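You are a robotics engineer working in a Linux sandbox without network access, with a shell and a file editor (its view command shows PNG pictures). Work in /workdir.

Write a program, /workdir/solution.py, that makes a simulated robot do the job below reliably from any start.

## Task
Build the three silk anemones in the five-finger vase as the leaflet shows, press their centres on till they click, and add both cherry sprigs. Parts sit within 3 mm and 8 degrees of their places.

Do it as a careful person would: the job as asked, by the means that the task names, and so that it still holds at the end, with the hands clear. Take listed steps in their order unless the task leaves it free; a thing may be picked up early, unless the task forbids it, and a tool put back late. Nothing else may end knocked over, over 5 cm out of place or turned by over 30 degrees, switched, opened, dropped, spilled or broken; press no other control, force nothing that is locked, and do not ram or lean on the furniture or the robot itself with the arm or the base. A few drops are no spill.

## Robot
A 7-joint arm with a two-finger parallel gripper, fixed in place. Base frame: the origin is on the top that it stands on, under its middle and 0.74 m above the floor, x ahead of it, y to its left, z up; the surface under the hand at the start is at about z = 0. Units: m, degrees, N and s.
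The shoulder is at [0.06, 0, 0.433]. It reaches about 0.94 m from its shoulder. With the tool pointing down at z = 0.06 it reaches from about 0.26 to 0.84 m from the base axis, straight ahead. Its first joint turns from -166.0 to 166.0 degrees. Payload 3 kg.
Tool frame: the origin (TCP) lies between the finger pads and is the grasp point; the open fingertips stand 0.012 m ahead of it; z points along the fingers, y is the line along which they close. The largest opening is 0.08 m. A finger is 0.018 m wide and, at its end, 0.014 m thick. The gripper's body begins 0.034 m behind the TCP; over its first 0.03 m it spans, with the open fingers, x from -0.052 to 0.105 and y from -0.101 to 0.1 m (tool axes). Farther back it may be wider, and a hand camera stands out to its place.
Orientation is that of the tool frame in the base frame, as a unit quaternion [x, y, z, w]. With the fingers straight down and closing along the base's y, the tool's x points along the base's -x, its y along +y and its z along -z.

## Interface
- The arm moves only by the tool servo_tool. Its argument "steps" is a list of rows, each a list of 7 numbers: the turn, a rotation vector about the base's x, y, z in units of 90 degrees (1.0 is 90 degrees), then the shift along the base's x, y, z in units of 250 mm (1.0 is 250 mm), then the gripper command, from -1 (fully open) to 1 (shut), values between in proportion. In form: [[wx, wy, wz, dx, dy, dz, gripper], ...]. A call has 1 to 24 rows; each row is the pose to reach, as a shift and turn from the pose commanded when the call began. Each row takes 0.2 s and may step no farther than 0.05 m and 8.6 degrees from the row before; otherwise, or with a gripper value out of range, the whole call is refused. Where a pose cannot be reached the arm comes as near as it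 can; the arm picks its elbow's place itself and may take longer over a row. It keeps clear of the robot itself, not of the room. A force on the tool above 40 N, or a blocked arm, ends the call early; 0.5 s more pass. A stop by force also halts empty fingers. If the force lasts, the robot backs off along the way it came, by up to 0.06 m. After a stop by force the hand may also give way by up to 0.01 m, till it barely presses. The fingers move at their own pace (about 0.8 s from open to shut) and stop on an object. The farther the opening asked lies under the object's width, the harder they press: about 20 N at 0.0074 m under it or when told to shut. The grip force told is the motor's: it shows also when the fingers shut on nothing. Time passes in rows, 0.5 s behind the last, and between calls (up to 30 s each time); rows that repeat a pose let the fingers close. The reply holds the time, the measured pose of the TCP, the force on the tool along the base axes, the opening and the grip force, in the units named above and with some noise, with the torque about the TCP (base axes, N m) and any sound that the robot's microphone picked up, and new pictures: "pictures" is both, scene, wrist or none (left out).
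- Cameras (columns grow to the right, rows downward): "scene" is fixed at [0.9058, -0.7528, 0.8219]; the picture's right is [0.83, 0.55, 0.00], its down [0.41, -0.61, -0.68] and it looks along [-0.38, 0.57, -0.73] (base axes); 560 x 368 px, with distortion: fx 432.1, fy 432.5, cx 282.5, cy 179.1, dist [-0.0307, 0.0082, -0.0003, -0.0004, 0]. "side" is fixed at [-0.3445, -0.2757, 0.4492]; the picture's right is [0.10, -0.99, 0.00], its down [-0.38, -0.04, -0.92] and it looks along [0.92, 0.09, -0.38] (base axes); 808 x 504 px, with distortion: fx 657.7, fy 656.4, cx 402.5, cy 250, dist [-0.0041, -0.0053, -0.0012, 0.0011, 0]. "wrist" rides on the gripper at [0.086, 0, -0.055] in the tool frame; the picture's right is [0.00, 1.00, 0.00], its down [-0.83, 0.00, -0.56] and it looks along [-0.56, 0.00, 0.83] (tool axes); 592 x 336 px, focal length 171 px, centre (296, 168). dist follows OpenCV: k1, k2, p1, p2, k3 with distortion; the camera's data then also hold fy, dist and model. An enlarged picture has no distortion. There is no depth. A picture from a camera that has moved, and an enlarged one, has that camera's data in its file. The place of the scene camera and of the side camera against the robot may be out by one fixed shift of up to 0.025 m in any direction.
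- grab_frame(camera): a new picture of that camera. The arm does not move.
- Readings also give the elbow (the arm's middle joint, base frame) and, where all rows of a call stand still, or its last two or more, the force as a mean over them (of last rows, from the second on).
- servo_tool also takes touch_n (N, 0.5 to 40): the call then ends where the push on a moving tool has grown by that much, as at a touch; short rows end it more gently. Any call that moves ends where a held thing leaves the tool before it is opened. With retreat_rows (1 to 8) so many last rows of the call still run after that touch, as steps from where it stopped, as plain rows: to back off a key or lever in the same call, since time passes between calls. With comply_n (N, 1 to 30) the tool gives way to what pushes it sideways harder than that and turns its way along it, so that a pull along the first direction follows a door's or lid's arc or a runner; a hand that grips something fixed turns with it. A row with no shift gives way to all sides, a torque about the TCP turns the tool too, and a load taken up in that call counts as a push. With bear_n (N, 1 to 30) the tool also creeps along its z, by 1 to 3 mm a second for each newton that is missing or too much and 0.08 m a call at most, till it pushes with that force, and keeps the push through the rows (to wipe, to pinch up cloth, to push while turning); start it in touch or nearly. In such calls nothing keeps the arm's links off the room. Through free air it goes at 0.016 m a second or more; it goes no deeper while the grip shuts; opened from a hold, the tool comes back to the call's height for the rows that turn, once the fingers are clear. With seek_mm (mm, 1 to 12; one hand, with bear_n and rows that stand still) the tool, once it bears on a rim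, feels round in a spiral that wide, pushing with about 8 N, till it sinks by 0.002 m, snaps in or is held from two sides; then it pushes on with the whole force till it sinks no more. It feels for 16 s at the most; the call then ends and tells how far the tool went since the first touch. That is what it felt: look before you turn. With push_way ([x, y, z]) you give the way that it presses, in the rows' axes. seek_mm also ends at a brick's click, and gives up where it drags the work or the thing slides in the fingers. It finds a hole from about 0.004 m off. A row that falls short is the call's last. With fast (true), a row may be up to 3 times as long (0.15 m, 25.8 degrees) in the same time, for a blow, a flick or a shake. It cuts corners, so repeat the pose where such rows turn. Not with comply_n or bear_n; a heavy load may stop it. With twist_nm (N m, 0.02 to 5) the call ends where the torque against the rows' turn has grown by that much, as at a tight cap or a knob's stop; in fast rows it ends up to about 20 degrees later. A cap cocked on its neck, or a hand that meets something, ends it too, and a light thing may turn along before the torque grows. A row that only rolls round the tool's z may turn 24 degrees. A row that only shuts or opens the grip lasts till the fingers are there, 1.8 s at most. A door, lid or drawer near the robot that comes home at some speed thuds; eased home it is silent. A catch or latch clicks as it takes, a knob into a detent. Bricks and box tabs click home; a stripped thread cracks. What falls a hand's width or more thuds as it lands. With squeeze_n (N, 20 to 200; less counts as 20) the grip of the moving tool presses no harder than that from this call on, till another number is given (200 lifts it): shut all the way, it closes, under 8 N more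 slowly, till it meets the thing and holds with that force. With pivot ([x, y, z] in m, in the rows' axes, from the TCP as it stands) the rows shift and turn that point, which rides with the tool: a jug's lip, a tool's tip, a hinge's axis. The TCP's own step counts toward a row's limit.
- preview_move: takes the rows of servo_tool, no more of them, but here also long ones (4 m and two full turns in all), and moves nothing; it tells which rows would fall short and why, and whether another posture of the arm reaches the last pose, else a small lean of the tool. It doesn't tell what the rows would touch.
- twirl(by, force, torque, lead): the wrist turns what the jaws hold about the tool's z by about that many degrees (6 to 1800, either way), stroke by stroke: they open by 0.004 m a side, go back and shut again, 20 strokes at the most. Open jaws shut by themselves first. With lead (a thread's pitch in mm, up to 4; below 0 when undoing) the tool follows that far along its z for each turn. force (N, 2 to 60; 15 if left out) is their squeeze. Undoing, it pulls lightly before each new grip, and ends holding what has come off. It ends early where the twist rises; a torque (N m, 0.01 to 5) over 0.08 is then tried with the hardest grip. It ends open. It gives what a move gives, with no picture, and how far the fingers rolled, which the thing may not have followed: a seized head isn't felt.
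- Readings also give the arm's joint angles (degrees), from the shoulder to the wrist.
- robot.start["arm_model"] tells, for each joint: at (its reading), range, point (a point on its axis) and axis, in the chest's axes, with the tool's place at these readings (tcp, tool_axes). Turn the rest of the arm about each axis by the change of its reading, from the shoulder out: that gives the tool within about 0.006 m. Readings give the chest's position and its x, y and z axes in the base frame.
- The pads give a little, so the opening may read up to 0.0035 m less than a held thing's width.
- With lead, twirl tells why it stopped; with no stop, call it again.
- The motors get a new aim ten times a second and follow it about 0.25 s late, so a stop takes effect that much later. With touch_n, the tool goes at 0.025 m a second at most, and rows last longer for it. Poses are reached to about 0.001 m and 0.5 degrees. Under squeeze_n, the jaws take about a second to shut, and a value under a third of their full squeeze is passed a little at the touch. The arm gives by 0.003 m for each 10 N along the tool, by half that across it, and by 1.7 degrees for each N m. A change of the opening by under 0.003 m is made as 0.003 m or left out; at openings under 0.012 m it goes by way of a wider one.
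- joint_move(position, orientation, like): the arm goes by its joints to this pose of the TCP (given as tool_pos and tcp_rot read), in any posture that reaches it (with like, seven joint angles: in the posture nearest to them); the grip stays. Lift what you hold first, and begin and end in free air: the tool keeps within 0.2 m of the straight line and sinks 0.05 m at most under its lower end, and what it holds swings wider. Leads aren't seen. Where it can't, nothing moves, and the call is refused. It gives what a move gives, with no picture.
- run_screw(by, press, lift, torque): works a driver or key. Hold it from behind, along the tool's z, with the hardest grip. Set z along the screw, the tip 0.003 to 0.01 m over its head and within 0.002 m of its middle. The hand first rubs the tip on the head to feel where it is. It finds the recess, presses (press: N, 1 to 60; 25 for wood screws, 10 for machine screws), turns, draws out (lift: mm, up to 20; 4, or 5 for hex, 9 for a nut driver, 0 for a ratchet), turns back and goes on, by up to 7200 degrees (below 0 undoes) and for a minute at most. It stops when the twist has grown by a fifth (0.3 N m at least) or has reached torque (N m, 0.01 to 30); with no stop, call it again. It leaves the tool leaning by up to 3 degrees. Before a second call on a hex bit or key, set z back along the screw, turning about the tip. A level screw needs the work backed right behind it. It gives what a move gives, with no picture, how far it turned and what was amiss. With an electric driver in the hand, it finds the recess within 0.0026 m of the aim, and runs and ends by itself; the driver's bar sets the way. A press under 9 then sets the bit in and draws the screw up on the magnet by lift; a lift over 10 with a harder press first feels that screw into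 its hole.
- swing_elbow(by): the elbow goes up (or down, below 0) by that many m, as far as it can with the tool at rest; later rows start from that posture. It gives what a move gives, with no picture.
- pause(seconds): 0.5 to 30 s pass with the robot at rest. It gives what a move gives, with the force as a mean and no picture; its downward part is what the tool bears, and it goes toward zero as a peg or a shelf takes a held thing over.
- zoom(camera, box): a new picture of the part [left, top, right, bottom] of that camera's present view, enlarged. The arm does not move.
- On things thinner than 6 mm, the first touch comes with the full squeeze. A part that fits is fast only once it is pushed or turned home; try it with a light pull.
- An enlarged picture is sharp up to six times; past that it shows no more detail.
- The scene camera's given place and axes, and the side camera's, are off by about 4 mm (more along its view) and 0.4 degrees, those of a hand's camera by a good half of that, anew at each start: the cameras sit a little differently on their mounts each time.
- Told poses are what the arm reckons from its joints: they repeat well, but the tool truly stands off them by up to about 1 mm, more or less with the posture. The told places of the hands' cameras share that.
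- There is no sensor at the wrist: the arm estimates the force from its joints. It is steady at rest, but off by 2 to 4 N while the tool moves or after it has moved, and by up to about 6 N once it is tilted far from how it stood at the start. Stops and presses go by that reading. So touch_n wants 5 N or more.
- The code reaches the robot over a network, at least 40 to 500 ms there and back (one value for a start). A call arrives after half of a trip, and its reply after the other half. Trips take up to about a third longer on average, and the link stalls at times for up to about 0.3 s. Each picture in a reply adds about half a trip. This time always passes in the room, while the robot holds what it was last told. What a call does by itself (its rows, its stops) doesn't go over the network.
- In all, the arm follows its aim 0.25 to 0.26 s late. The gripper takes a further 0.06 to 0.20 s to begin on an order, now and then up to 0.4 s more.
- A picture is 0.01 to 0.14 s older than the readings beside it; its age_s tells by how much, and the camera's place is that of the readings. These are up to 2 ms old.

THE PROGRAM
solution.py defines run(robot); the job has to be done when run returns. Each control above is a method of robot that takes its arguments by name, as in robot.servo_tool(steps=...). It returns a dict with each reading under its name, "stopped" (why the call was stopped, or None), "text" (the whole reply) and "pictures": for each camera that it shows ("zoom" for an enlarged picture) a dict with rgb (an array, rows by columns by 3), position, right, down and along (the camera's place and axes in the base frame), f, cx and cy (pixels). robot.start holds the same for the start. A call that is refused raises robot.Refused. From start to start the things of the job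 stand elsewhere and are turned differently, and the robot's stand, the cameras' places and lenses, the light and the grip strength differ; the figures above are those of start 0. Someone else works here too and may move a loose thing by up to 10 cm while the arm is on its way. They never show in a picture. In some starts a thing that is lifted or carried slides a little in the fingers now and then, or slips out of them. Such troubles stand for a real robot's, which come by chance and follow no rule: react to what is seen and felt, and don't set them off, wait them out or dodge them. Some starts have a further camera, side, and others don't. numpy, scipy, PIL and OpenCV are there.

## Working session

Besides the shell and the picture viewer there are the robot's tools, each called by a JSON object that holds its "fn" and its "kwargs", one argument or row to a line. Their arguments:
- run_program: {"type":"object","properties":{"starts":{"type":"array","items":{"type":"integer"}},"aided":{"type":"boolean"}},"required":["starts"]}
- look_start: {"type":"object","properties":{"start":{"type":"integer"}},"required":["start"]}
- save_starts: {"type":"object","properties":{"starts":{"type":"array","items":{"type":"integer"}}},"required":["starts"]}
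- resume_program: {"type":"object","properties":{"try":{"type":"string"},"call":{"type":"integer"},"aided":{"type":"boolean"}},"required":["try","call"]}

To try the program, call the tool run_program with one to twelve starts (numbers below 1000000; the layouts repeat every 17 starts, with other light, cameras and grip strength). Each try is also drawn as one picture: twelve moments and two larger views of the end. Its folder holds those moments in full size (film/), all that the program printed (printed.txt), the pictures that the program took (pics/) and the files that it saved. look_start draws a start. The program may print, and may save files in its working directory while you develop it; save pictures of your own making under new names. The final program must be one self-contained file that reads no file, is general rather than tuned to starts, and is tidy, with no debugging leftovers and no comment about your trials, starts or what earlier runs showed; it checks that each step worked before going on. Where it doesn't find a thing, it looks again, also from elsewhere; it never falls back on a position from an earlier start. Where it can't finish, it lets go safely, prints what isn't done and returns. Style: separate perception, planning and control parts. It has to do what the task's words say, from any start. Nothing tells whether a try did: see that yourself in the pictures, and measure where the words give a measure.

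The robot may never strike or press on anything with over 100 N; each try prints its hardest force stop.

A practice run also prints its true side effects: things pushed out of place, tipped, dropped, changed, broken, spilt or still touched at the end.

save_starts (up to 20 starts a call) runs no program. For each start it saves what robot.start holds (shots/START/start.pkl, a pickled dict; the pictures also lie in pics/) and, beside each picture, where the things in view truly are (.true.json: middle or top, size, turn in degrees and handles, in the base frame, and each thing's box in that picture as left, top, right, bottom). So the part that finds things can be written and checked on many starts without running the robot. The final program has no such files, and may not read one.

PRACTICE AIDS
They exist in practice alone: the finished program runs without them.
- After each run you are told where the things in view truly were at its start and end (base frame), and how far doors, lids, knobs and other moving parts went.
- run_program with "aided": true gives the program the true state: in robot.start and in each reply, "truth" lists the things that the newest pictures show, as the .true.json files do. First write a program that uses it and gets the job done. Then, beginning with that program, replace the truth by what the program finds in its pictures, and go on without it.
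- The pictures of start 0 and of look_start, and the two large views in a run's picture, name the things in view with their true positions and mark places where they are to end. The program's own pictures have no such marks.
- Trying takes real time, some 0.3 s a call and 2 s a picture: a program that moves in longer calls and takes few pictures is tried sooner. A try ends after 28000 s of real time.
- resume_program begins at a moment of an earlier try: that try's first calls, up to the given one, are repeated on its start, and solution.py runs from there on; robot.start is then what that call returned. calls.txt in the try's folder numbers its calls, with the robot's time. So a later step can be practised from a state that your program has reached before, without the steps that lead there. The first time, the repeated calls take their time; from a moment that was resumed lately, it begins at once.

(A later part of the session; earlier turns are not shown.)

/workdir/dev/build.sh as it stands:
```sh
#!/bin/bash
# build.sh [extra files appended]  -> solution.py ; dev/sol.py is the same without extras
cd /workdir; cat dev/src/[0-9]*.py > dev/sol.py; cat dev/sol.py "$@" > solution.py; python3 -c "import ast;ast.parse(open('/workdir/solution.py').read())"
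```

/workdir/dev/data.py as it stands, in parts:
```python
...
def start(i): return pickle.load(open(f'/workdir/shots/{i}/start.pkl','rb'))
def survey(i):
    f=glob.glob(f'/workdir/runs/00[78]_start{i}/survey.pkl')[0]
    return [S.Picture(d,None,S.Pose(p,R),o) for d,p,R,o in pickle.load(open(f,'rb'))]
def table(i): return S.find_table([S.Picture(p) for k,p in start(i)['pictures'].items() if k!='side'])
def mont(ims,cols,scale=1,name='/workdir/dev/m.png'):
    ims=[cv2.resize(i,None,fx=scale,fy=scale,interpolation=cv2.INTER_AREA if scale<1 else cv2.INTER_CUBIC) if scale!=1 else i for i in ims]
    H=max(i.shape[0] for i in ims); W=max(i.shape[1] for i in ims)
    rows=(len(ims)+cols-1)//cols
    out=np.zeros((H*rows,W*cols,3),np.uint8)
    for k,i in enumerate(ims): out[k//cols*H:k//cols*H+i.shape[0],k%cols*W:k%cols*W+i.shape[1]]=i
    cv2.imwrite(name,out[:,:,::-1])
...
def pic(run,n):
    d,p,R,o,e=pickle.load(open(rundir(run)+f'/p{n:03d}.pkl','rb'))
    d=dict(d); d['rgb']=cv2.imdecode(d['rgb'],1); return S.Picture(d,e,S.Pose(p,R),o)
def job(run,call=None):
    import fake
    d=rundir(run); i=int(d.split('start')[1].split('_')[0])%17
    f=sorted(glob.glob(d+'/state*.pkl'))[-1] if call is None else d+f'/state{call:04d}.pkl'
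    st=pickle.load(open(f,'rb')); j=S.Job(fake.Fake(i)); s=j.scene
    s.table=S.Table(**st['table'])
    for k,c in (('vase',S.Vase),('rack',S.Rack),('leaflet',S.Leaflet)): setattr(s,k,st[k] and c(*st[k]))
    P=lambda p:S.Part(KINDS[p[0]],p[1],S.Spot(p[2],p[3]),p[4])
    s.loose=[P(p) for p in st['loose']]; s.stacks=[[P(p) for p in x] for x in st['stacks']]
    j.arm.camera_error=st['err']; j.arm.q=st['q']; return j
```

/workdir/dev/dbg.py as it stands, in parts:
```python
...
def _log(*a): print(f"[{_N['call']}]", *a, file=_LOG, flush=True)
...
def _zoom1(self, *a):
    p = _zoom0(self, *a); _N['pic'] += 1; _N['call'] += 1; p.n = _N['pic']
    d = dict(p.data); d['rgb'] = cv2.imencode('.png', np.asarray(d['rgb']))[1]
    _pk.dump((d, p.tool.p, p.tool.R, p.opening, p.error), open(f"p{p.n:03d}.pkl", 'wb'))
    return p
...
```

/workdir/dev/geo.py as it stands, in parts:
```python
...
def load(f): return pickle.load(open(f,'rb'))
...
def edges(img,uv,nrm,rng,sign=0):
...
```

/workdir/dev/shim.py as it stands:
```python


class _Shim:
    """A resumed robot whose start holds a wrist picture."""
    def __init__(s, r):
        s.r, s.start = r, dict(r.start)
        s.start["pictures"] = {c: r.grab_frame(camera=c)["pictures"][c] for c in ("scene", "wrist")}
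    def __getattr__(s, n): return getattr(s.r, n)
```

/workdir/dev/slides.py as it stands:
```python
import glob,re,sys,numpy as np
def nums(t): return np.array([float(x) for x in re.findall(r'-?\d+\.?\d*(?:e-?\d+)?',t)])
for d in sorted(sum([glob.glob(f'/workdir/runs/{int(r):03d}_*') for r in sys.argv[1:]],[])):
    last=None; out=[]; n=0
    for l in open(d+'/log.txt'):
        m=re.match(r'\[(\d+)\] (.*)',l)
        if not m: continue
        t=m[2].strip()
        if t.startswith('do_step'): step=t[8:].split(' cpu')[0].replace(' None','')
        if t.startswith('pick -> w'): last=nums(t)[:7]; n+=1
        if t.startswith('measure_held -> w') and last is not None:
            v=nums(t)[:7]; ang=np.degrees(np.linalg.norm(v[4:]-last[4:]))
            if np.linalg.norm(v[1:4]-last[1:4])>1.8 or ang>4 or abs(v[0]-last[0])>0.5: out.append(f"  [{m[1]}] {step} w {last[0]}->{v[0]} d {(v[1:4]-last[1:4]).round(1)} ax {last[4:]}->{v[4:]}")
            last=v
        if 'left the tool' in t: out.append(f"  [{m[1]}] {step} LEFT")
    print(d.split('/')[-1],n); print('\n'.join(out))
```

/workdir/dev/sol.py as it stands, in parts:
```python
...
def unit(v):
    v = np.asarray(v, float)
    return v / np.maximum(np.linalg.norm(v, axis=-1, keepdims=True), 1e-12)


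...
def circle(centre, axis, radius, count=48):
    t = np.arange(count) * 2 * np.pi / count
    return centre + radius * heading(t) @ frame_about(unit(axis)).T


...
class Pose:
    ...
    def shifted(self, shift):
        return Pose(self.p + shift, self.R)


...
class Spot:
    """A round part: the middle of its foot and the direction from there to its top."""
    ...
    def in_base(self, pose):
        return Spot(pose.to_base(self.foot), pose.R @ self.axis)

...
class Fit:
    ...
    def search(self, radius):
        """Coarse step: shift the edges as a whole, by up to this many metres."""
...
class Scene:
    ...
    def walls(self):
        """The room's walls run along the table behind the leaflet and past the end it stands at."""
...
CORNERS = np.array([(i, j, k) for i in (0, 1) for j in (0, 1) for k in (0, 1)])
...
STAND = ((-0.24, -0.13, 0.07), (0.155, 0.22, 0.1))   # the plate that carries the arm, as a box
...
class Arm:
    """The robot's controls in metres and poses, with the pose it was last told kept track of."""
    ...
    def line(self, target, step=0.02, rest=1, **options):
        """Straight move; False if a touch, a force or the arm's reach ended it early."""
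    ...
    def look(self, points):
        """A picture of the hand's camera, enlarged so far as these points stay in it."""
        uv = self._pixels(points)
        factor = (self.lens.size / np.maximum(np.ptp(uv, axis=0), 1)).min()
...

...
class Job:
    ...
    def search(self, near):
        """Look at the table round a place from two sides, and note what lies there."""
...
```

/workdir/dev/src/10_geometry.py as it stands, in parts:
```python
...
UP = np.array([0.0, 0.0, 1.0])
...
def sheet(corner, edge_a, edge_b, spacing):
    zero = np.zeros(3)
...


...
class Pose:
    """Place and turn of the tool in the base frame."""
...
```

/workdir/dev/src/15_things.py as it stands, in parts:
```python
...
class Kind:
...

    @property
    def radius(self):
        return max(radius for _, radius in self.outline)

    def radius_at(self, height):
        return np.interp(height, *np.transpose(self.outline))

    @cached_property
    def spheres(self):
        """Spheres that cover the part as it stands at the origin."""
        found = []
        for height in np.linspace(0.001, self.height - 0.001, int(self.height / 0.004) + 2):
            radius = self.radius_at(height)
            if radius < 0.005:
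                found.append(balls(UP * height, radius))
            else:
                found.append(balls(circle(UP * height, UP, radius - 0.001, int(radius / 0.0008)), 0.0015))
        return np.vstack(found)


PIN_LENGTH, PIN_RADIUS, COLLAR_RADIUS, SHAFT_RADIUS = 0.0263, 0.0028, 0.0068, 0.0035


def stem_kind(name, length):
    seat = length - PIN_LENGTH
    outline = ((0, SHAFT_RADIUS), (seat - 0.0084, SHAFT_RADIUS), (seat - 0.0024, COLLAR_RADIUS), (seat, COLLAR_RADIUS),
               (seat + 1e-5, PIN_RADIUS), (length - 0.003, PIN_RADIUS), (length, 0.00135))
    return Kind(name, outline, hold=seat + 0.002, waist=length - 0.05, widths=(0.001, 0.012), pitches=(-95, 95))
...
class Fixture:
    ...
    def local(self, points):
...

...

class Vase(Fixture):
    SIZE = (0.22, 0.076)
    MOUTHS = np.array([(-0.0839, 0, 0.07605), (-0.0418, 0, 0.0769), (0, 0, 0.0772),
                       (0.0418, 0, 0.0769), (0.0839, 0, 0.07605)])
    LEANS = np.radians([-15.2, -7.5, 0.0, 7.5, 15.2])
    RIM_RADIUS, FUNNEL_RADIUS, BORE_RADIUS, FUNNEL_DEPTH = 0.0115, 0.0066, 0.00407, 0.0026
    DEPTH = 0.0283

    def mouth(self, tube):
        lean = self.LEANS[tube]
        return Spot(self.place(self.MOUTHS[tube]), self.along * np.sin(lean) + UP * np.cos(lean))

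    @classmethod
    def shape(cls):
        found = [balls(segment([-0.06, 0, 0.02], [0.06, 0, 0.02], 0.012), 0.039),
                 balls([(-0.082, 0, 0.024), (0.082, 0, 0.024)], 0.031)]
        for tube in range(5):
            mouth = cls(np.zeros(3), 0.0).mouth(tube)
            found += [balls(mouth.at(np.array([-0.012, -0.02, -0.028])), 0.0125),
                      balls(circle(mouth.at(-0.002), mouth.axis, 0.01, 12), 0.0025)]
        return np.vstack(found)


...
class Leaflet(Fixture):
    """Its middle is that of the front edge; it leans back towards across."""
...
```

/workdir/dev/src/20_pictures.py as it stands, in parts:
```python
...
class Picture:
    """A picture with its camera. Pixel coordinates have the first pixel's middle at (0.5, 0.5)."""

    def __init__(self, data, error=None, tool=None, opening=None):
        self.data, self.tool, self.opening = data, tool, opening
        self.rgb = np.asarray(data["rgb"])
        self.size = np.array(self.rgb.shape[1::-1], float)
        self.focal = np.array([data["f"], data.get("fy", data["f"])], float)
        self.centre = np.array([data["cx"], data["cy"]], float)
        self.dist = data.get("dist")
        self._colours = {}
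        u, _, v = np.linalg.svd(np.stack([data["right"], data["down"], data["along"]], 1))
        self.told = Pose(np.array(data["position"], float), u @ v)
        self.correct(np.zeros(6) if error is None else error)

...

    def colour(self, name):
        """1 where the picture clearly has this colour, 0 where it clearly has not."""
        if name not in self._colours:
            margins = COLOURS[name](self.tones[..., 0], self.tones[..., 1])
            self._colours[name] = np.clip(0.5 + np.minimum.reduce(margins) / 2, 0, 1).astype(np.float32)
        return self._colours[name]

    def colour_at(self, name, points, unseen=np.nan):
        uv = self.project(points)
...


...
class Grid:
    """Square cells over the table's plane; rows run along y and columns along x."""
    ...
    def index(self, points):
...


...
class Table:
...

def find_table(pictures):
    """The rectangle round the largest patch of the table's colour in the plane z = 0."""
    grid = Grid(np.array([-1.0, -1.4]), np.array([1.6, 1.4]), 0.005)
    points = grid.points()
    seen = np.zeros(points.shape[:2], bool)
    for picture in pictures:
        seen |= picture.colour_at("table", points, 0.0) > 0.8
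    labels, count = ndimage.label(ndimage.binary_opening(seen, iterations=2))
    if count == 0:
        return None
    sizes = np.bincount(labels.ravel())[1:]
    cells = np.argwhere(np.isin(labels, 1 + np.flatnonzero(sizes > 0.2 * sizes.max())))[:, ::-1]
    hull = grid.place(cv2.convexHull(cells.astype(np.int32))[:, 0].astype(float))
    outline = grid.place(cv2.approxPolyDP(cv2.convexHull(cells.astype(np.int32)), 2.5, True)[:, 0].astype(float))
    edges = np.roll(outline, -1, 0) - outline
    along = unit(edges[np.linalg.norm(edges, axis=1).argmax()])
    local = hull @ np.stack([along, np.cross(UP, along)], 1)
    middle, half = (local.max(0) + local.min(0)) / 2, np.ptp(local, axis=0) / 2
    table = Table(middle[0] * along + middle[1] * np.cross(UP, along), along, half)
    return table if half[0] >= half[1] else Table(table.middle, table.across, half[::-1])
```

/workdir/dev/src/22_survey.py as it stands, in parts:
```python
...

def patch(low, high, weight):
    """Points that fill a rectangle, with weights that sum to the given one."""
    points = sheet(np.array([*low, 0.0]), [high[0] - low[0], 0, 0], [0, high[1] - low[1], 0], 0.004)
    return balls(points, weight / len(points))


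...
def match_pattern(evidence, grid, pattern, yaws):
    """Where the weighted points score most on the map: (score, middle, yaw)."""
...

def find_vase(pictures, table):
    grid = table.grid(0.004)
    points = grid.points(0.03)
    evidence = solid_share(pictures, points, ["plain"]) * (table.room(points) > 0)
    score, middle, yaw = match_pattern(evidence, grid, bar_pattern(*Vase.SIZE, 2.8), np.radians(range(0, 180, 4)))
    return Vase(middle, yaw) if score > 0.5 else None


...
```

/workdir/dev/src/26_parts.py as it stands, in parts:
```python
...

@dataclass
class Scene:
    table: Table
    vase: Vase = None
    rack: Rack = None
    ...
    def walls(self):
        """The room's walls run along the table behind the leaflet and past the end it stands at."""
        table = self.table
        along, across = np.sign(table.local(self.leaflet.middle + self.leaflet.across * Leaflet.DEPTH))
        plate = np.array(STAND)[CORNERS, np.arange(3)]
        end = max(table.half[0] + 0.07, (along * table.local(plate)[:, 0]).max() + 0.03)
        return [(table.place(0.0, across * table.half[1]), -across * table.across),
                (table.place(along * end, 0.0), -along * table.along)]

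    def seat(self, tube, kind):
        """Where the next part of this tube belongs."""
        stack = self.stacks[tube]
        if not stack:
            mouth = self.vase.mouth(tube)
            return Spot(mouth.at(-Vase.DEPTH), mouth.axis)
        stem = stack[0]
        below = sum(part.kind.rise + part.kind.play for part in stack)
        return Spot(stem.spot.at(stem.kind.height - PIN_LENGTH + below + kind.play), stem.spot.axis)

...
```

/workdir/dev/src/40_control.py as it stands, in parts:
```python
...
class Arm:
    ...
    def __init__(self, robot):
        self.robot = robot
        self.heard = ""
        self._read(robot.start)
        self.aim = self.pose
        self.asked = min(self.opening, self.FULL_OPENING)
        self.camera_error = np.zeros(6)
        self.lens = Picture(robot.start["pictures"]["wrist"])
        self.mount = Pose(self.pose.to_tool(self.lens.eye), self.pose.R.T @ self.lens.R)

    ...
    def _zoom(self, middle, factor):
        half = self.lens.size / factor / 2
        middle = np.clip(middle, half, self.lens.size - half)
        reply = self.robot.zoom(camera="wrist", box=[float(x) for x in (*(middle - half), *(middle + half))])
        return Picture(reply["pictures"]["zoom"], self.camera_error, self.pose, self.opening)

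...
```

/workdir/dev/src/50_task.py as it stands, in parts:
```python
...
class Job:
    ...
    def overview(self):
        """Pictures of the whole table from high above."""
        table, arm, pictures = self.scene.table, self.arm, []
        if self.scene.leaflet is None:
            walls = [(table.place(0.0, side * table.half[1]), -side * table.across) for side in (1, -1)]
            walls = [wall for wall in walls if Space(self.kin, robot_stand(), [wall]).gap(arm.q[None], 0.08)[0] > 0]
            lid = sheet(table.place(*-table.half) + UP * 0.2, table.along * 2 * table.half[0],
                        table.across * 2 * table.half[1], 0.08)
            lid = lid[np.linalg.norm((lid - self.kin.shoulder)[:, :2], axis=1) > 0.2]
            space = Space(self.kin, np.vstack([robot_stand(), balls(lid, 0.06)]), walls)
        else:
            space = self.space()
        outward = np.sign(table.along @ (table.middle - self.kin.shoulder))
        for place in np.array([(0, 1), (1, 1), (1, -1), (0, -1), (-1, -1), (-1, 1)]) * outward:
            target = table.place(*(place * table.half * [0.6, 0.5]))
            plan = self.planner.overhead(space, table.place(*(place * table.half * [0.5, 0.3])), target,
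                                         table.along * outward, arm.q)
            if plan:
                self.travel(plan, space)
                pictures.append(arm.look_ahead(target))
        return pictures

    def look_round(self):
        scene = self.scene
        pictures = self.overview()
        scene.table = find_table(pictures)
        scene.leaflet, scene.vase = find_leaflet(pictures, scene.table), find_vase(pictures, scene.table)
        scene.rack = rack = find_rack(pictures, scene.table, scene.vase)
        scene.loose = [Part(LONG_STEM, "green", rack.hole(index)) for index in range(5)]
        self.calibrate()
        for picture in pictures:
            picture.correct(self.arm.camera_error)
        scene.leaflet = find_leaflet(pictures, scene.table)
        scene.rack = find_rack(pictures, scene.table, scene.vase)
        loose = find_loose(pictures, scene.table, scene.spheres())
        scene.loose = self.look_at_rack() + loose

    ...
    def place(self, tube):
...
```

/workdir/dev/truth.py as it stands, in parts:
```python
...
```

```bash
cd /workdir && python3 - <<'E'
f='dev/src/20_pictures.py'; s=open(f).read()
a=s.index('    @cached_property\n    def tones'); b=s.index('    def colour(self, name)')
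s=s[:a]+'''    @cached_property
    def raw_tones(self):
        """Log of green over red, of blue over green and of the brightest channel."""
        logs = np.log(self.smooth + 4)
        return np.dstack([logs[..., 1] - logs[..., 0], logs[..., 2] - logs[..., 1], logs.max(2)])

    def own_cast(self):
        """How far the tones of the table, the greenest wide surface in view, are off their due."""
        a, b = self.raw_tones[..., 0], self.raw_tones[..., 1]
        teal = (a > 0.05) & (np.abs(b) < 0.22) & (a + b > -0.06)
        if teal.mean() < 0.03:
            return np.zeros(3)
        teal &= a > np.percentile(a[teal], 85) - 0.1
        return np.array([np.median(a[teal]) - 0.22, np.median(b[teal]) + 0.05, 0.0])

    @cached_property
    def tones(self):
        return (self.raw_tones - (self.own_cast() if self.cast is None else self.cast)).astype(np.float32)

'''+s[b:]
s=s.replace('''error=None, tool=None, opening=None):
        self.data, self.tool, self.opening = data, tool, opening''','''error=None, tool=None, opening=None, cast=None):
        self.data, self.tool, self.opening, self.cast = data, tool, opening, cast''')
s=s[:s.index('\n\n@dataclass\nclass Table:')]
open(f,'w').write(s)

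f='dev/src/15_things.py'; s=open(f).read()
g=open('dev/src/20_pictures.py').read(); i=g.index('@dataclass\nclass Grid:'); grid=g[i:]
open('dev/src/20_pictures.py','w').write(g[:i].rstrip()+'\n')
open('dev/src/10_geometry.py','a').write('\n\n'+grid.rstrip()+'\n')
s=s.replace('''class Vase(Fixture):''','''class Table(Fixture):
    HALF = np.array([0.6, 0.35])

    def room(self, points):
        """Distance from the nearest edge, below 0 off the table."""
        return (self.HALF - np.abs(self.local(points)[..., :2])).min(-1)

    def share(self, along, across):
        """The place at these shares of the way from the middle to the edges."""
        return self.place([*(self.HALF * [along, across]), 0.0])

    def grid(self, cell):
        corners = np.array([self.share(along, across)[:2] for along in (1, -1) for across in (1, -1)])
        return Grid(corners.min(0), corners.max(0), cell)


class Vase(Fixture):''')
open(f,'w').write(s)

f='dev/src/22_survey.py'; s=open(f).read()
s=s.replace('''def patch(low, high, weight):
    """Points that fill a rectangle, with weights that sum to the given one."""
    points = sheet(np.array([*low, 0.0]), [high[0] - low[0], 0, 0], [0, high[1] - low[1], 0], 0.004)''','''def patch(low, high, weight, spacing=0.004):
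    """Points that fill a rectangle, with weights that sum to the given one."""
    points = sheet(np.array([*low, 0.0]), [high[0] - low[0], 0, 0], [0, high[1] - low[1], 0], spacing)''')
s=s.replace('''def find_vase(pictures, table):''','''def find_table(pictures):
    grid = Grid(np.array([-1.0, -1.2]), np.array([1.6, 1.4]), 0.01)
    teal = np.array([picture.colour_at("table", grid.points()) for picture in pictures])
    evidence = np.where(np.isfinite(teal).any(0), np.nan_to_num(teal).max(0) - 0.3, 0.0)
    pattern = np.vstack([patch(-Table.HALF, Table.HALF, 3.0, 0.01),
                         patch(-Table.HALF - 0.04, Table.HALF + 0.04, -1.75, 0.01)])
    score, middle, yaw = match_pattern(evidence, grid, pattern, np.radians(range(0, 180, 2)))
    return Table(middle, yaw) if score > 0.3 else None


def find_vase(pictures, table):''')
open(f,'w').write(s)

f='dev/src/26_parts.py'; s=open(f).read()
a=s.index('        table = self.table\n        along, across = np.sign'); b=s.index('    def seat(self')
s=s[:a]+'''        table = self.table
        along, across, _ = np.sign(table.local(self.leaflet.middle + self.leaflet.across * Leaflet.DEPTH))
        plate = np.array(STAND)[CORNERS, np.arange(3)]
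        end = max(Table.HALF[0] + 0.07, (along * table.local(plate)[:, 0]).max() + 0.03)
        return [(table.share(0, across), -across * table.across),
                (table.place([along * end, 0, 0]), -along * table.along)]

'''+s[b:]
open(f,'w').write(s)

f='dev/src/50_task.py'; s=open(f).read()
s=s.replace("(table.place(0.0, side * table.half[1]), -side","(table.share(0, side), -side")
s=s.replace('''sheet(table.place(*-table.half) + UP * 0.2, table.along * 2 * table.half[0],
                        table.across * 2 * table.half[1], 0.08)''','''sheet(table.share(-1, -1) + UP * 0.2, *(2 * Table.HALF[:, None] * [table.along, table.across]), 0.08)''')
s=s.replace("table.place(*(place * table.half * [0.6, 0.5]))","table.share(*(place * [0.6, 0.5]))").replace("table.place(*(place * table.half * [0.5, 0.3]))","table.share(*(place * [0.5, 0.3]))")
s=s.replace('''        scene.table = find_table(pictures)
''','''        self.arm.cast = np.median([picture.own_cast() for picture in pictures], 0)
        scene.table = find_table(pictures)
''')
open(f,'w').write(s)
f='dev/src/40_control.py'; s=open(f).read()
s=s.replace("self.camera_error = np.zeros(6)\n","self.camera_error, self.cast = np.zeros(6), None\n").replace("self.camera_error, self.pose, self.opening)","self.camera_error, self.pose, self.opening, self.cast)")
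open(f,'w').write(s)
f='dev/dbg.py'; s=open(f).read()
s=s.replace("p.opening, p.error)","p.opening, p.error, p.cast)")
open(f,'w').write(s)
f='dev/data.py'; s=open(f).read()
s=s.replace("d,p,R,o,e=pickle.load","d,p,R,o,e,*c=pickle.load").replace("S.Pose(p,R),o)\ndef job","S.Pose(p,R),o,*c)\ndef job")
s=s.replace("s.table=S.Table(**st['table'])","t=st['table']; s.table=S.Table(t['middle'],t['yaw'] if 'yaw' in t else np.arctan2(t['along'][1],t['along'][0]))")
open(f,'w').write(s)
E
dev/build.sh dev/dbg.py; cd dev; cat > t.py <<'E'
from data import *
import time
sc=[]
m0=S.match_pattern
def m(*a):
    r=m0(*a); sc.append(r[0]); return r
S.match_pattern=m
t0=time.time()
for L in range(17):
    ref=S.find_table(survey(L)); out=[]
    for i in range(L,77,17):
        st=start(i)
        for keys in (('scene','wrist','side'),('scene','wrist')):
            t=S.find_table([S.Picture(p) for k,p in st['pictures'].items() if k in keys])
            d=ref.local(t.middle)*100
            out.append(f"{d[0]:.0f},{d[1]:.0f},{(np.degrees(t.yaw-ref.yaw)+90)%180-90:.0f}")
    print(L,ref.middle[:2].round(3),round(np.degrees(ref.yaw),1),' '.join(out))
print(np.percentile(sc,[0,5,50,100]),(time.time()-t0)/len(sc))
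E
python3 t.py
```

```text
0 [ 0.45 -0.12] 0.0 -1,-0,0 -1,0,-1 0,0,0 -1,-1,0 1,-0,-0 -0,-0,0 1,0,0 1,-0,-1 2,1,-1 2,1,-2
1 [ 0.5  -0.18] -0.0 2,0,-0 13,0,0 1,-1,-1 12,-2,-1 1,-1,-1 2,-1,-1 -0,-1,0 13,0,0 2,-2,1 11,-2,2
2 [ 0.403 -0.073] -0.7 1,0,1 -0,0,1 1,-1,1 1,-1,1 2,-0,0 1,-1,1 2,1,0 2,0,1 2,-0,0 -0,-1,-0
3 [ 0.5  -0.07] 0.0 5,0,-1 1,-0,-1 1,0,-1 -1,-0,-1 3,0,0 1,-0,-0 8,1,0 3,1,0 3,-0,-1 1,-1,-0
4 [0.5  0.08] 0.0 1,-1,-1 1,-1,-0 2,-0,-0 1,-1,-0 4,0,-2 2,-0,-1 5,0,0 -0,-0,-0 5,1,-1 2,0,-0
5 [0.38  0.341] 44.5 1,1,-1 1,1,-1 -1,0,-0 -0,0,0 2,1,-0 -0,0,0 1,0,1 1,0,1 0,1,-0 -1,-1,1
6 [ 0.3  -0.12] 0.0 -1,-0,0 -0,-1,-0 0,0,0 0,-1,-1 -0,0,-1 -1,0,-2 1,1,-2 1,1,-2 0,-0,-1 -0,-0,-1
7 [ 0.4  -0.12] 0.0 1,1,0 2,0,0 2,-0,0 1,0,0 2,0,0 3,0,0 2,0,0 1,-1,-0 0,0,0 1,0,1
8 [0.46 0.03] -0.0 1,-1,-1 -1,-1,-0 4,0,-1 -1,0,-1 4,0,-2 2,0,-2 0,0,-1 -1,0,-1 2,-0,-1 -1,-1,-1
9 [ 0.45 -0.12] -0.0 2,0,-0 -0,0,0 2,1,-2 -1,1,-4 2,0,-2 2,0,-3 5,-0,-1 2,-1,-1
10 [ 0.4  -0.12] 0.0 0,0,-0 0,0,-0 2,1,-0 0,0,-0 2,-0,1 3,0,-0 1,1,-0 3,0,-0
11 [ 0.502 -0.124] -0.7 3,0,1 3,0,-1 1,0,-1 1,-1,1 6,1,1 1,1,0 3,1,-0 1,0,1
12 [ 0.45 -0.07] 0.0 2,1,-2 2,1,-2 2,0,-0 -1,-0,0 2,0,0 1,-0,-1 3,1,1 -1,1,0
13 [ 0.4  -0.12] 0.0 2,-1,-1 -1,-1,0 4,1,-1 0,0,-1 1,0,-1 3,0,-2 3,1,-1 2,1,-1
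14 [ 0.4  -0.12] 0.0 2,1,-1 2,1,-2 0,0,0 -2,-0,0 2,1,-1 1,1,-2 4,1,-1 1,0,-1
15 [ 0.5  -0.02] -0.0 1,-0,0 2,-0,0 1,-1,0 1,-1,0 2,-0,0 1,-1,-0 1,-0,0 1,-0,0
16 [0.372 0.341] 44.8 5,1,-0 3,0,-1 2,0,-0 3,0,-0 -0,-0,-0 0,-0,-1 1,1,-1 0,1,-1
[0.39793301 0.51561248 0.67094785 0.82647574] 0.5067104819225289
```

```bash
cd /workdir/dev && cat > t.py <<'E'
from data import *
np.set_printoptions(precision=3,suppress=True,linewidth=220)
j=job('023_start21'); s=j.scene
st=pickle.load(open(sorted(glob.glob('/workdir/runs/023_start21/state*'))[-1],'rb')); print(st['table'],s.leaflet,s.walls())
mont([pic('023_start21',n).rgb for n in (26,27,28,29)]+[cv2.imread(f'/workdir/runs/023_start21/f{n:03d}.png')[:,:,::-1] for n in (26,28)],2,0.9)
E
python3 t.py; tail -12 ../runs/023_start21/calls.txt; grep "^\[149\]" ../runs/023_start21/log.txt | head -1; sed -n 20,33p ../runs/023_start21/log.txt | cut -c1-200
```

```text
{'middle': array([0.744, 0.236, 0.   ]), 'along': array([ 1.   , -0.008,  0.   ]), 'half': array([0.85 , 0.513])} Leaflet(middle=array([0.247, 0.428, 0.   ]), yaw=np.float64(0.00965179182308929)) [(array([0.747, 0.586, 0.   ]), array([-0.008, -1.   , -0.   ])), (array([-0.27 ,  0.245,  0.   ]), array([ 1.   , -0.008,  0.   ]))]
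138 193.7 s zoom
139 195.7 s joint_move
140 195.7 s zoom
141 197.0 s joint_move
142 197.1 s zoom
143 198.7 s joint_move
144 198.8 s zoom
145 199.7 s joint_move
146 199.7 s zoom
147 202.0 s joint_move
148 202.0 s zoom
149 203.9 s joint_move
[149]    ~ the wrist leant on something, up to 184 N | hardest press of base, trunk or arm so far: 127 N | stopped: the force on the tool passed its limit at 40 N (the readings are from after the stop); the commanded pose is now the measured one F [-2.6  0.1  0.5]
[57] pick -> w 4.6 held [-54.47   0.2   94.07] [ 0.5  -0.   -0.87]
[60]   fit fit_part<fit_held_rod [20] sup 0.61 vis 0.80 [-0.03 -0.31 -0.39] [0.45 0.04 0.  ]
[60] measure_held -> w 4.6 held [-54.44  -0.85  93.71] [ 0.5   0.   -0.87] q [ -1.  23.  -4. 122.  -2.  61. -36.]
[61]   fit fit_mouth<measure_entry [21] sup 0.84 vis 1.00 [-0.05  0.11  0.04] [0. 0. 0.]
[64] DEPTH short stem 0 27.9 28.3
[65]   fit fit_part<fit_held_rod [22] sup 0.46 vis 0.79 [-0.04 -0.16 -0.2 ] [-0.34 -2.05  0.  ]
[65] INHAND [3.31 2.15 0.82] 2.1 0.46
[69]   fit fit_part<place [23] sup 0.81 vis 1.00 [ 0.27 -0.27 -1.48] [0.01 0.19 0.  ]
[69] SEAT short stem -1.48 0.2 0.81
[69] do_step 4 short stem None cpu 27
[69] pick short stem [234.24  13.97   6.  ] pitch -40 cost 0.65 q [ 11.   3.   4. 170. -22.  47.  -4.]
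[73]   fit fit_part<measure [24] sup 0.78 vis 1.00 [-0.58 -1.74 -0.04] [-0.01 -0.11  0.  ]
[76]   fit fit_part<measure [25] sup 0.63 vis 1.00 [-0.13 -0.66 -0.05] [-0.2   0.15  0.  ]
[81] pick -> w 4.0 held [-69.32  -0.1   83.33] [ 0.64  0.   -0.77]
```

View /workdir/dev/m.png

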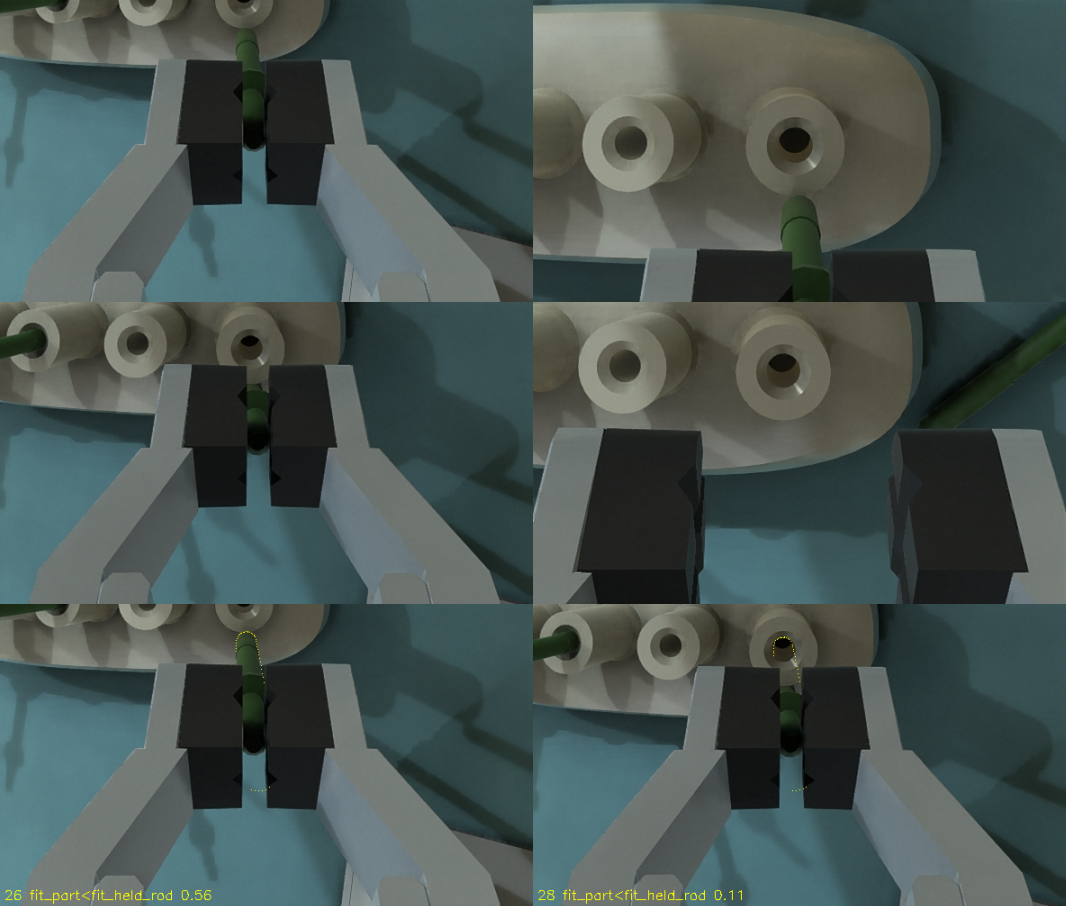

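```bash
cd /workdir/dev && cat > rods.py <<'E'
import re,glob,sys
for r in sys.argv[1:]:
  for d in sorted(glob.glob(f'/workdir/runs/{int(r):03d}_*')):
    out=[]; step=''; last=None
    for l in open(d+'/log.txt'):
        if 'do_step' in l: step=l.split('do_step ')[1]
        if not re.search('stem|sprig',step): continue
        m=re.search(r'fit \S+ \[(\d+)\] sup (\S+) vis (\S+)',l)
        if m: last=m.groups()
        m=re.search(r'pick .* pitch (\S+)',l)
        if m: out.append(f"| {step[2:4]}{m[1]}")
        if 'measure_held' in l and 'fit' not in l: out.append(f"h{last[1][1:]}")
        if 'INHAND' in l: v=l.split(']')[-1].split(); out.append(f"i{last[0]}:{v[1][1:]}/{v[0]}")
        if 'SEAT' in l: out.append(f"s{last[1][1:]}")
    print(d[-7:],' '.join(out))
E
python3 rods.py 16 23
```

```text
_start0 | lo10 h.73 i16:.68/5.9 s.78 | sh20 h.70 h.68 i23:.65/0.4 h.81 i26:.78/0.3 h.73 h.75 i30:.68/0.3 s.81 | sh20 h.74 i36:.58/0.7 s.75 | sp-0 h.87 h.88 i122:.77/0.5 s.68 | sp-10 h.89 h.85 i129:.71/1.4 s.25
_start1 | lo-0 h.84 i16:.77/0.2 s.93 | sh-0 h.72 i22:.65/0.3 s.93 | sh10 h.86 i28:.72/1.7 s.91 | sp-0 h.98 h.91 i91:.26/6.2 s.50 | sp-0 h.76 i97:.3/7.3 s.68
start13 
_start5 | lo-20 h.96 h.85 i28:.7/0.6 s.88 | sh-30 h.63 i34:.58/6.0 s.79 | sh-48 h.73 i40:.19/0.8 s.88 | sp-0 h.98 i129:.83/1.4 s.82 | sp-20 h.78 h.70 i136:.79/0.6 s.00
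_start7 | lo-30 h.82 i16:.79/2.4 s.88 | sh-40 h.53 h.54 h.78 i24:.75/0.2 s.01 | sh-40 | sp-20 h.99 h.98 i112:.38/8.1 s.00 | sp-30 h.98 i118:.67/8.2 s.00
_start8 
_start9 | lo-30 h.83 i16:.67/0.4 s.94 | sh-48 h.61 i22:.53/0.6 s.95 | sh-40 h.59 i28:.49/0.2 s.80 | sp-10 h.93 i109:.82/0.5 s.82 | sp-10 h.93 i115:.79/1.3 s.63
start17 | lo10 h.81 i16:.7/4.0 s.82 | sh20 h.80 i22:.63/11.9 s.72 | sh20 h.69 i28:.63/10.6 s.81 | sp-0 h.96 h.99 i113:.75/1.2 s.83 | sp-10
start19 | lo20 h.86 i16:.77/6.3 s.90 | sh30 h.90 i22:.55/14.5 s.86 | sh40 h.91 i28:.66/17.0 s.88 | sp-20 h.92 i114:.8/1.8 s.00 | sp-20 h.89 i120:.46/17.5 s.00
start20 Traceback (most recent call last):
  File "/workdir/dev/rods.py", line 6, in <module>
    if 'do_step' in l: step=l.split('do_step ')[1]
                            ~~~~~~~~~~~~~~~~~~~^^^
IndexError: list index out of range
```

```bash
cd /workdir/dev && sed -i "s/if 'do_step' in l:/if 'do_step ' in l:/" rods.py && python3 rods.py 23 | tail -9; cat > t.py <<'E'
from data import *
def f(r,n): return cv2.imread(f'/workdir/runs/{r}/f{n:03d}.png')[:,:,::-1]
L=[('023_start17',22),('023_start19',28),('023_start19',120),('023_start19',121),('016_start5',40),('016_start1',91),('016_start7',112),('016_start7',113),('016_start0',130)]
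mont([f(*a)[:,100:492] for a in L],5,0.7)
E
python3 t.py
```

```text
start21 | lo10 h.77 i16:.73/4.3 s.77 | sh-30 h.61 i22:.46/2.1 s.81 | sh-40 h.56 i28:.11/0.4 s.04
start23 | lo40 h.93 i16:.86/8.6 s.85 | sh30 h.87 i22:.62/15.3 s.89 | sh30 h.84 i28:.63/14.8 s.91 | sp-30 h.95 i118:.6/1.4 s.00 | sp40 h.67 h.79 i125:.71/4.0 s.71
start24 | lo30 h.87 i16:.8/8.3 s.80 | sh40 h.81 i22:.56/17.1 s.76 | sh40 h.93 i28:.65/17.5 s.69 | sp40 h.75 h.71 i118:.88/4.4 s.87 | sp40 h.80 h.47 i125:.84/5.3 s.07
start27 | lo20 h.88 i16:.86/6.8 s.88 | sh30 h.89 i22:.66/14.8 s.88 | sh30 h.83 i28:.67/14.3 s.86 | sp-20 h.92 h.98 i110:.44/9.1 s.00 | sp-20 h.98 h.84 i117:.45/15.5 s.00
start28 
start29 | lo30 h.61 h.48 i17:.87/4.9 h.55 h.93 i21:.83/7.0 s.85 | sh40 h.80 h.88 h.87 i29:.72/16.9 s.84 | sh40 h.81 i35:.65/15.8 s.80 | sp-20 h.97 h.93 i117:.51/2.0 s.00 | sp-30 h.93 i123:.55/0.5 s.00
start30 | lo-20 h.54 i20:.81/2.6 s.83 | sh-10 h.80 i26:.31/0.6 s.90 | sh-20 h.53 i32:.57/4.6 s.82 | sp-10 h.96 i113:.72/0.7 s.85 | sp-20 h.86 i119:.74/2.4 s.00
start31 | lo30 h.90 i16:.79/7.5 s.84 | sh-48 h.57 i22:.28/0.5 s.94 | sh-48 h.62 i28:.7/1.4 s.97 | sp-30 h.88 i112:.69/1.7 s.00 | sp20 h.43 h.90 h.87 i127:.91/2.3 s.82
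start33 | lo10 h.82 i16:.6/5.8 s.77 | sh-30 h.61 i22:.52/2.6 s.76 | sh-48 h.59 i28:.57/0.9 s.93 | sp-0 h.91 h.88 i139:.81/1.3 s.52 | sp-20 h.94 i145:.68/1.1 s.00
```

View /workdir/dev/m.png

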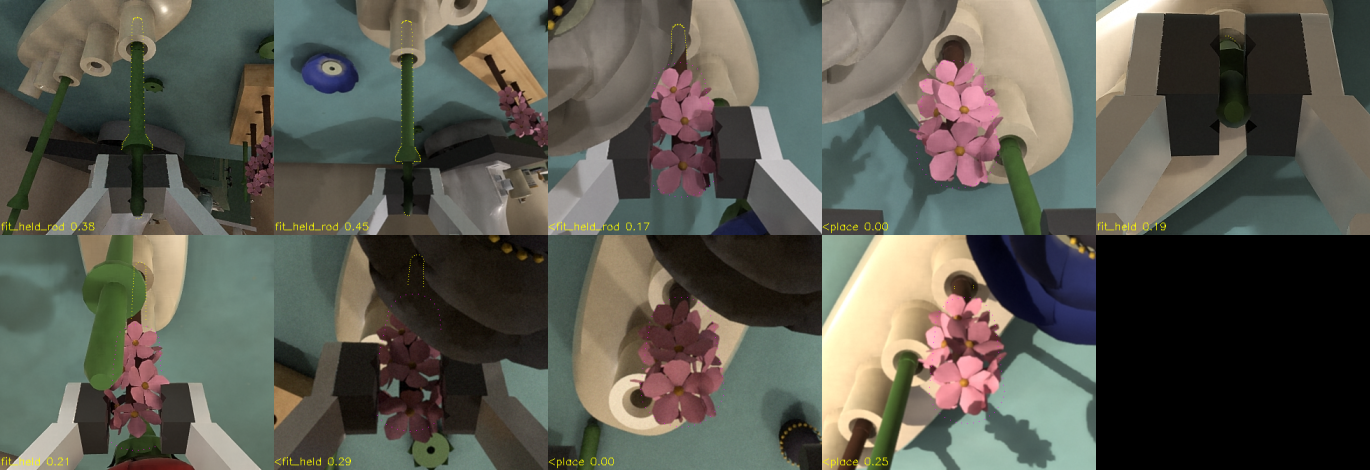

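```bash
cd /workdir && sed -n 81,94p runs/023_start21/calls.txt | tr '\n' ';'; cat > dev/exp.py <<'E'


def _exp(robot):
    arm = Arm(_Shim(robot)); arm.asked = 0.0
    held = Spot(np.array([-68.08, -1.04, 84.25]) / 1000, unit([0.63, 0.01, -0.78]))
    axis = held.in_base(arm.pose).axis
    for k in range(8):
        arm.look(circle(held.in_base(arm.pose).foot, axis, 0.03, 8))
        ok = arm.line(arm.aim.shifted(-axis * 0.003), step=0.004, touch_n=8); _log(k, ok, arm.force, arm.opening)
_runjob = _exp
E
dev/build.sh dev/dbg.py dev/shim.py dev/exp.py
```

```text
81 122.7 s servo_tool;82 124.7 s joint_move;83 127.2 s joint_move;84 127.2 s zoom;85 127.4 s zoom;86 128.2 s servo_tool;87 129.1 s servo_tool;88 131.2 s servo_tool;89 132.2 s servo_tool;90 132.3 s zoom;91 134.7 s servo_tool;92 136.0 s servo_tool;93 137.4 s servo_tool;94 137.4 s zoom;
```

{"fn": "resume_program", "kwargs": {
  "try": "023_start21",
  "call": 87,
  "aided": true
}}

```text
start 21: the program ran to its end; ended at 138 s after 18 calls; force stops 0; side effects: fl stem1 is still touched; picture: runs/027_start21/film.png
truly, at the start (base frame, m): five-finger vase middle [0.524, 0.069, 0.04], turned -89.0 degrees; short flower stem middle [0.234, 0.014, 0.065], turned 0.0 degrees; calyx middle [0.334, 0.136, 0.005], turned -132.0 degrees; large petal ring middle [0.53, -0.134, 0.009], turned 62.0 degrees; small petal ring middle [0.797, 0.07, 0.008], turned -19.0 degrees; long flower stem middle [0.366, 0.014, 0.083], turned 0.0 degrees; calyx middle [0.401, -0.047, 0.005], turned 44.0 degrees; large petal ring middle [0.741, -0.072, 0.009], turned -73.0 degrees; small petal ring middle [0.635, -0.186, 0.008], turned -16.0 degrees; short flower stem middle [0.278, 0.014, 0.065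], turned 0.0 degrees; calyx middle [0.242, -0.127, 0.005], turned 87.0 degrees; large petal ring middle [0.884, -0.168, 0.009], turned -155.0 degrees; small petal ring middle [0.866, 0.02, 0.008], turned -88.0 degrees; cherry blossom sprig middle [0.41, 0.014, 0.063], turned 0.0 degrees; cherry blossom sprig middle [0.322, 0.014, 0.063], turned 0.0 degrees; flower centre middle [0.391, -0.098, 0.01], turned 17.0 degrees
truly, at the end (base frame, m): five-finger vase middle [0.524, 0.069, 0.04], turned -89.0 degrees; short flower stem middle [0.534, 0.161, 0.1], turned -18.0 degrees; calyx middle [0.334, 0.136, 0.005], turned -132.0 degrees; large petal ring middle [0.53, -0.134, 0.009], turned 62.0 degrees; small petal ring middle [0.797, 0.07, 0.008], turned -19.0 degrees; long flower stem middle [0.524, 0.069, 0.126], turned -8.0 degrees; calyx middle [0.401, -0.047, 0.005], turned 44.0 degrees; large petal ring middle [0.741, -0.072, 0.009], turned -73.0 degrees; small petal ring middle [0.635, -0.186, 0.008], turned -16.0 degrees; short flower stem middle [0.525, -0.023, 0.106], turned 8.0 degrees; calyx middle [0.242, -0.127, 0.005], turned 87.0 degrees; large petal ring middle [0.884, -0.168, 0.009], turned -155.0 degrees; small petal ring middle [0.866, 0.02, 0.008], turned -88.0 degrees; cherry blossom sprig middle [0.41, 0.013, 0.063], turned 0.0 degrees; cherry blossom sprig middle [0.322, 0.013, 0.063], turned 0.0 degrees; flower centre middle [0.391, -0.098, 0.01], turned 17.0 degrees
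```

```bash
cd /workdir/dev && cut -c1-150 ../runs/027_start21/log.txt; cat > t.py <<'E'
from data import *
mont([pic('027_start21',n).rgb[:,150:442] for n in range(1,9)],8,0.6)
E
python3 t.py
```

```text
[4] 0 True [-1.9 -1.5 -2.4] 0.004
[6] 1 True [-2.6 -1.8 -2. ] 0.004
[8] 2 True [-2.3 -1.  -1. ] 0.004
[10] 3 True [-2.9 -1.7 -1.4] 0.004
[12] 4 True [-3.7 -0.8 -1.2] 0.004
[14] 5 True [-3.9 -0.6 -2.2] 0.004
[16] 6 True [-3.8  1.1  3.8] 0.004
[18]    ~ stopped in row 2: TOUCH F [-2.3  1.3 -1. ]
[18] 7 False [-2.3  1.3 -1. ] 0.004
```

View /workdir/dev/m.png

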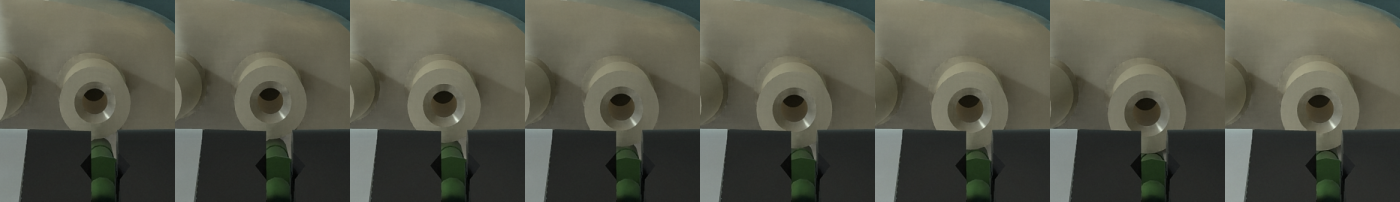

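```bash
cd /workdir/dev && cat > f.py <<'E'
"""f.py cols scale run:n,n,n ... : montage of overlays (or plain pictures with p prefix)"""
from data import *
import os
ims=[]
for a in sys.argv[3:]:
    r,ns=a.split(':'); r='%03d_start%s'%(int(r.split('_')[0]),r.split('_')[1])
    for n in ns.split(','):
        f=f'/workdir/runs/{r}/f{int(n.strip("p")):03d}.png'
        if n[0]=='p' or not os.path.exists(f):
            im=pic(r,int(n.strip('p'))).rgb.copy()
        else: im=cv2.imread(f)[:,:,::-1].copy()
        if not os.environ.get('W'): im=im[:,96:496].copy()
        cv2.putText(im,a.split(':')[0]+':'+n,(4,22),0,0.7,(255,255,0),2); ims.append(im)
mont(ims,int(sys.argv[1]),float(sys.argv[2]))
E
python3 f.py 5 0.68 23_33:72,73,74,p75,p91 23_17:115,116,117,30 23_23:p83,98,101,104,108 23_31:98; awk '/^\[27[0-9]\]|^\[28[0-9]\]|^\[29[0-3]\]/' ../runs/023_start33/log.txt | cut -c1-160; grep -A6 "do_step 3 sprig" ../runs/023_start17/log.txt | cut -c1-160;  python3 slides.py 23 | cut -c1-250
```

```text
[271]   fit fit_part<measure [70] sup 0.96 vis 1.00 [-2.59 -3.37  0.08] [0. 0. 0.]
[274]   fit fit_part<measure [71] sup 0.94 vis 1.00 [0.22 0.06 0.14] [0. 0. 0.]
[277] pick -> w 43.3 held [-3.84 -0.33 22.26] [ 0.18 -0.   -0.98]
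[281]   fit fit_part<fit_held [72] sup 0.95 vis 1.00 [ 0.85  0.27 -0.69] [-0.39 -0.06  0.  ]
[281] measure_held -> w 43.3 held [-3.    0.09 21.56] [ 0.18 -0.01 -0.98] q [ -6.  -0.  27. 165.  -2.   8. -55.]
[282]   fit fit_pin<measure_entry [73] sup 0.38 vis 1.30 [-0.21 -0.    0.01] [-0.3   0.17  0.  ]
[288] DEPTH red small ring 0 5.8 6.0
[289]   fit fit_part<fit_held [74] sup 0.90 vis 1.00 [ 0.53 -0.23  0.33] [0.19 4.31 0.  ]
[289] INHAND [-0.04 -2.15 -0.59] 4.3 0.9
[293]   fit fit_on_pin<place [75] sup 0.06 vis 0.78 [-0.03  0.06  7.59] [ 0.18 -0.7   0.  ]
[293] SEAT red small ring 7.59 0.7 0.06
[293] do_step 4 small ring blue cpu 54
[293] pick blue small ring [580.48 383.87   0.  ] pitch 10 cost 1.37 q [  39.   55.   -2.   90.   -3.   45. -200.]
[445] do_step 3 sprig None cpu 74
[445] pick sprig [ 201.24 -246.53    6.  ] pitch -10 cost 0.35 q [-62.   1.   2. 169.  -0.  20.   0.]
[449]   fit fit_part<measure [115] sup 0.53 vis 0.70 [-2.58  8.12  0.  ] [ 0.05 -0.31  0.  ]
[452]   fit fit_part<measure [116] sup 0.51 vis 0.70 [ 0.42 -0.53 -0.  ] [ 0.28 -0.04  0.  ]
[456] !! pick Missing the sprig isn't where it was
[456] search [ 0.2  -0.24  0.  ]
[461] search -> 
023_start17 16
  [434] 1 sprig w 17.2->17.4 d [ 4.6 -0.6 -0.1] ax [-0. -0. -1.]->[-0.04 -0.   -1.  ]
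023_start19 17
  [144] 4 calyx w 26.2->26.2 d [ 0.4  1.1 -0.2] ax [-0.17  0.   -0.98]->[-0.23 -0.04 -0.97]
  [238] 2 large ring white w 58.5->56.2 d [ 5.8  3.7 -4.8] ax [ 0. -0. -1.]->[-0.02 -0.21 -0.98]
  [346] 0 centre w 15.2->15.2 d [-1.4  0.3  2.1] ax [-0.14  0.   -0.99]->[ 0.05  0.02 -1.  ]
  [438] 1 sprig w 16.7->16.7 d [-0.1 -1.8 -0.4] ax [ 0.34 -0.   -0.94]->[ 0.34  0.01 -0.94]
  [460] 3 sprig w 16.7->16.7 d [-1.5 -0.4 -0.9] ax [ 0.34 -0.   -0.94]->[ 0.36 -0.   -0.93]
023_start20 0

023_start21 5
  [84] 4 short stem w 4.0->4.0 d [ 1.2 -0.9  0.9] ax [ 0.64  0.   -0.77]->[ 0.63  0.01 -0.78]
023_start23 17
  [470] 1 sprig w 17.5->17.3 d [ 0.2 -2.1 -0.3] ax [ 0.5   0.   -0.87]->[ 0.5   0.02 -0.87]
  [496] 3 sprig w 17.3->17.3 d [ 4.8 -1.1 -4.1] ax [-0.64 -0.   -0.77]->[-0.68  0.01 -0.73]
023_start24 17
  [66] 0 short stem w 5.0->5.0 d [-1.7  1.7  0.9] ax [-0.64  0.   -0.77]->[-0.63 -0.   -0.77]
  [440] 1 sprig w 17.9->17.9 d [ 4.2 -0.4 -3.9] ax [-0.64 -0.   -0.76]->[-0.68  0.   -0.73]
  [470] 3 sprig w 16.8->16.8 d [ 3.6  0.5 -2.9] ax [-0.65  0.01 -0.76]->[-0.67 -0.   -0.74]
023_start27 17
  [435] 1 sprig w 17.2->17.2 d [-3.2  0.2 -1.6] ax [ 0.34  0.   -0.94]->[ 0.37  0.   -0.93]
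  [466] 3 sprig w 17.2->17.2 d [-5.1 -1.3 -2.5] ax [ 0.34  0.   -0.94]->[ 0.39  0.01 -0.92]
023_start28 0

023_start29 17
  [37] 2 long stem w 4.4->4.4 d [ 4.2 -1.  -2.2] ax [-0.5  -0.   -0.87]->[-0.53  0.   -0.85]
  [39] 2 long stem w 4.4->4.4 d [ 1.6  0.2 -0.9] ax [-0.53  0.   -0.85]->[-0.54  0.   -0.84]
  [50] 2 long stem w 4.4->4.6 d [-9.8  0.6 10. ] ax [-0.54  0.   -0.84]->[-0.46 -0.   -0.89]
  [81] 0 short stem w 4.6->4.6 d [ 2.5 -0.8 -3. ] ax [-0.64 -0.   -0.76]->[-0.68  0.   -0.73]
  [83] 0 short stem w 4.6->4.6 d [-4.4  0.2  4.8] ax [-0.68  0.   -0.73]->[-0.64  0.   -0.77]
  [459] 1 sprig w 17.7->17.7 d [4.2 0.7 1.2] ax [ 0.35 -0.   -0.94]->[ 0.31 -0.02 -0.95]
  [486] 3 sprig w 17.7->17.7 d [1.7 1.9 0.5] ax [ 0.5  -0.   -0.87]->[ 0.49 -0.02 -0.87]
023_start30 18
  [452] 1 sprig w 17.0->16.8 d [-1.9  0.3 -0.6] ax [ 0.18  0.   -0.98]->[ 0.19  0.   -0.98]
  [481] 3 sprig w 18.0->17.8 d [-1.5  0.7 -0.9] ax [ 0.34  0.   -0.94]->[ 0.36 -0.   -0.93]
023_start31 17
  [429] 1 sprig w 17.9->17.9 d [ 2.1 -0.9  0.9] ax [ 0.5  -0.   -0.86]->[ 0.49  0.   -0.87]
  [461] 3 sprig w 17.4->17.4 d [ 2.   0.2 -0.6] ax [-0.34 -0.   -0.94]->[-0.36 -0.   -0.93]
  [480] 3 sprig w 17.4->17.4 d [ 5.5  0.9 -2.2] ax [-0.36 -0.   -0.93]->[-0.4  -0.01 -0.91]
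023_start33 16
  [194] 0 large ring red LEFT
  [497] 1 sprig w 16.7->16.7 d [-5.3 -0.2 -0.2] ax [-0.01  0.   -1.  ]->[ 0.04  0.   -1.  ]
```

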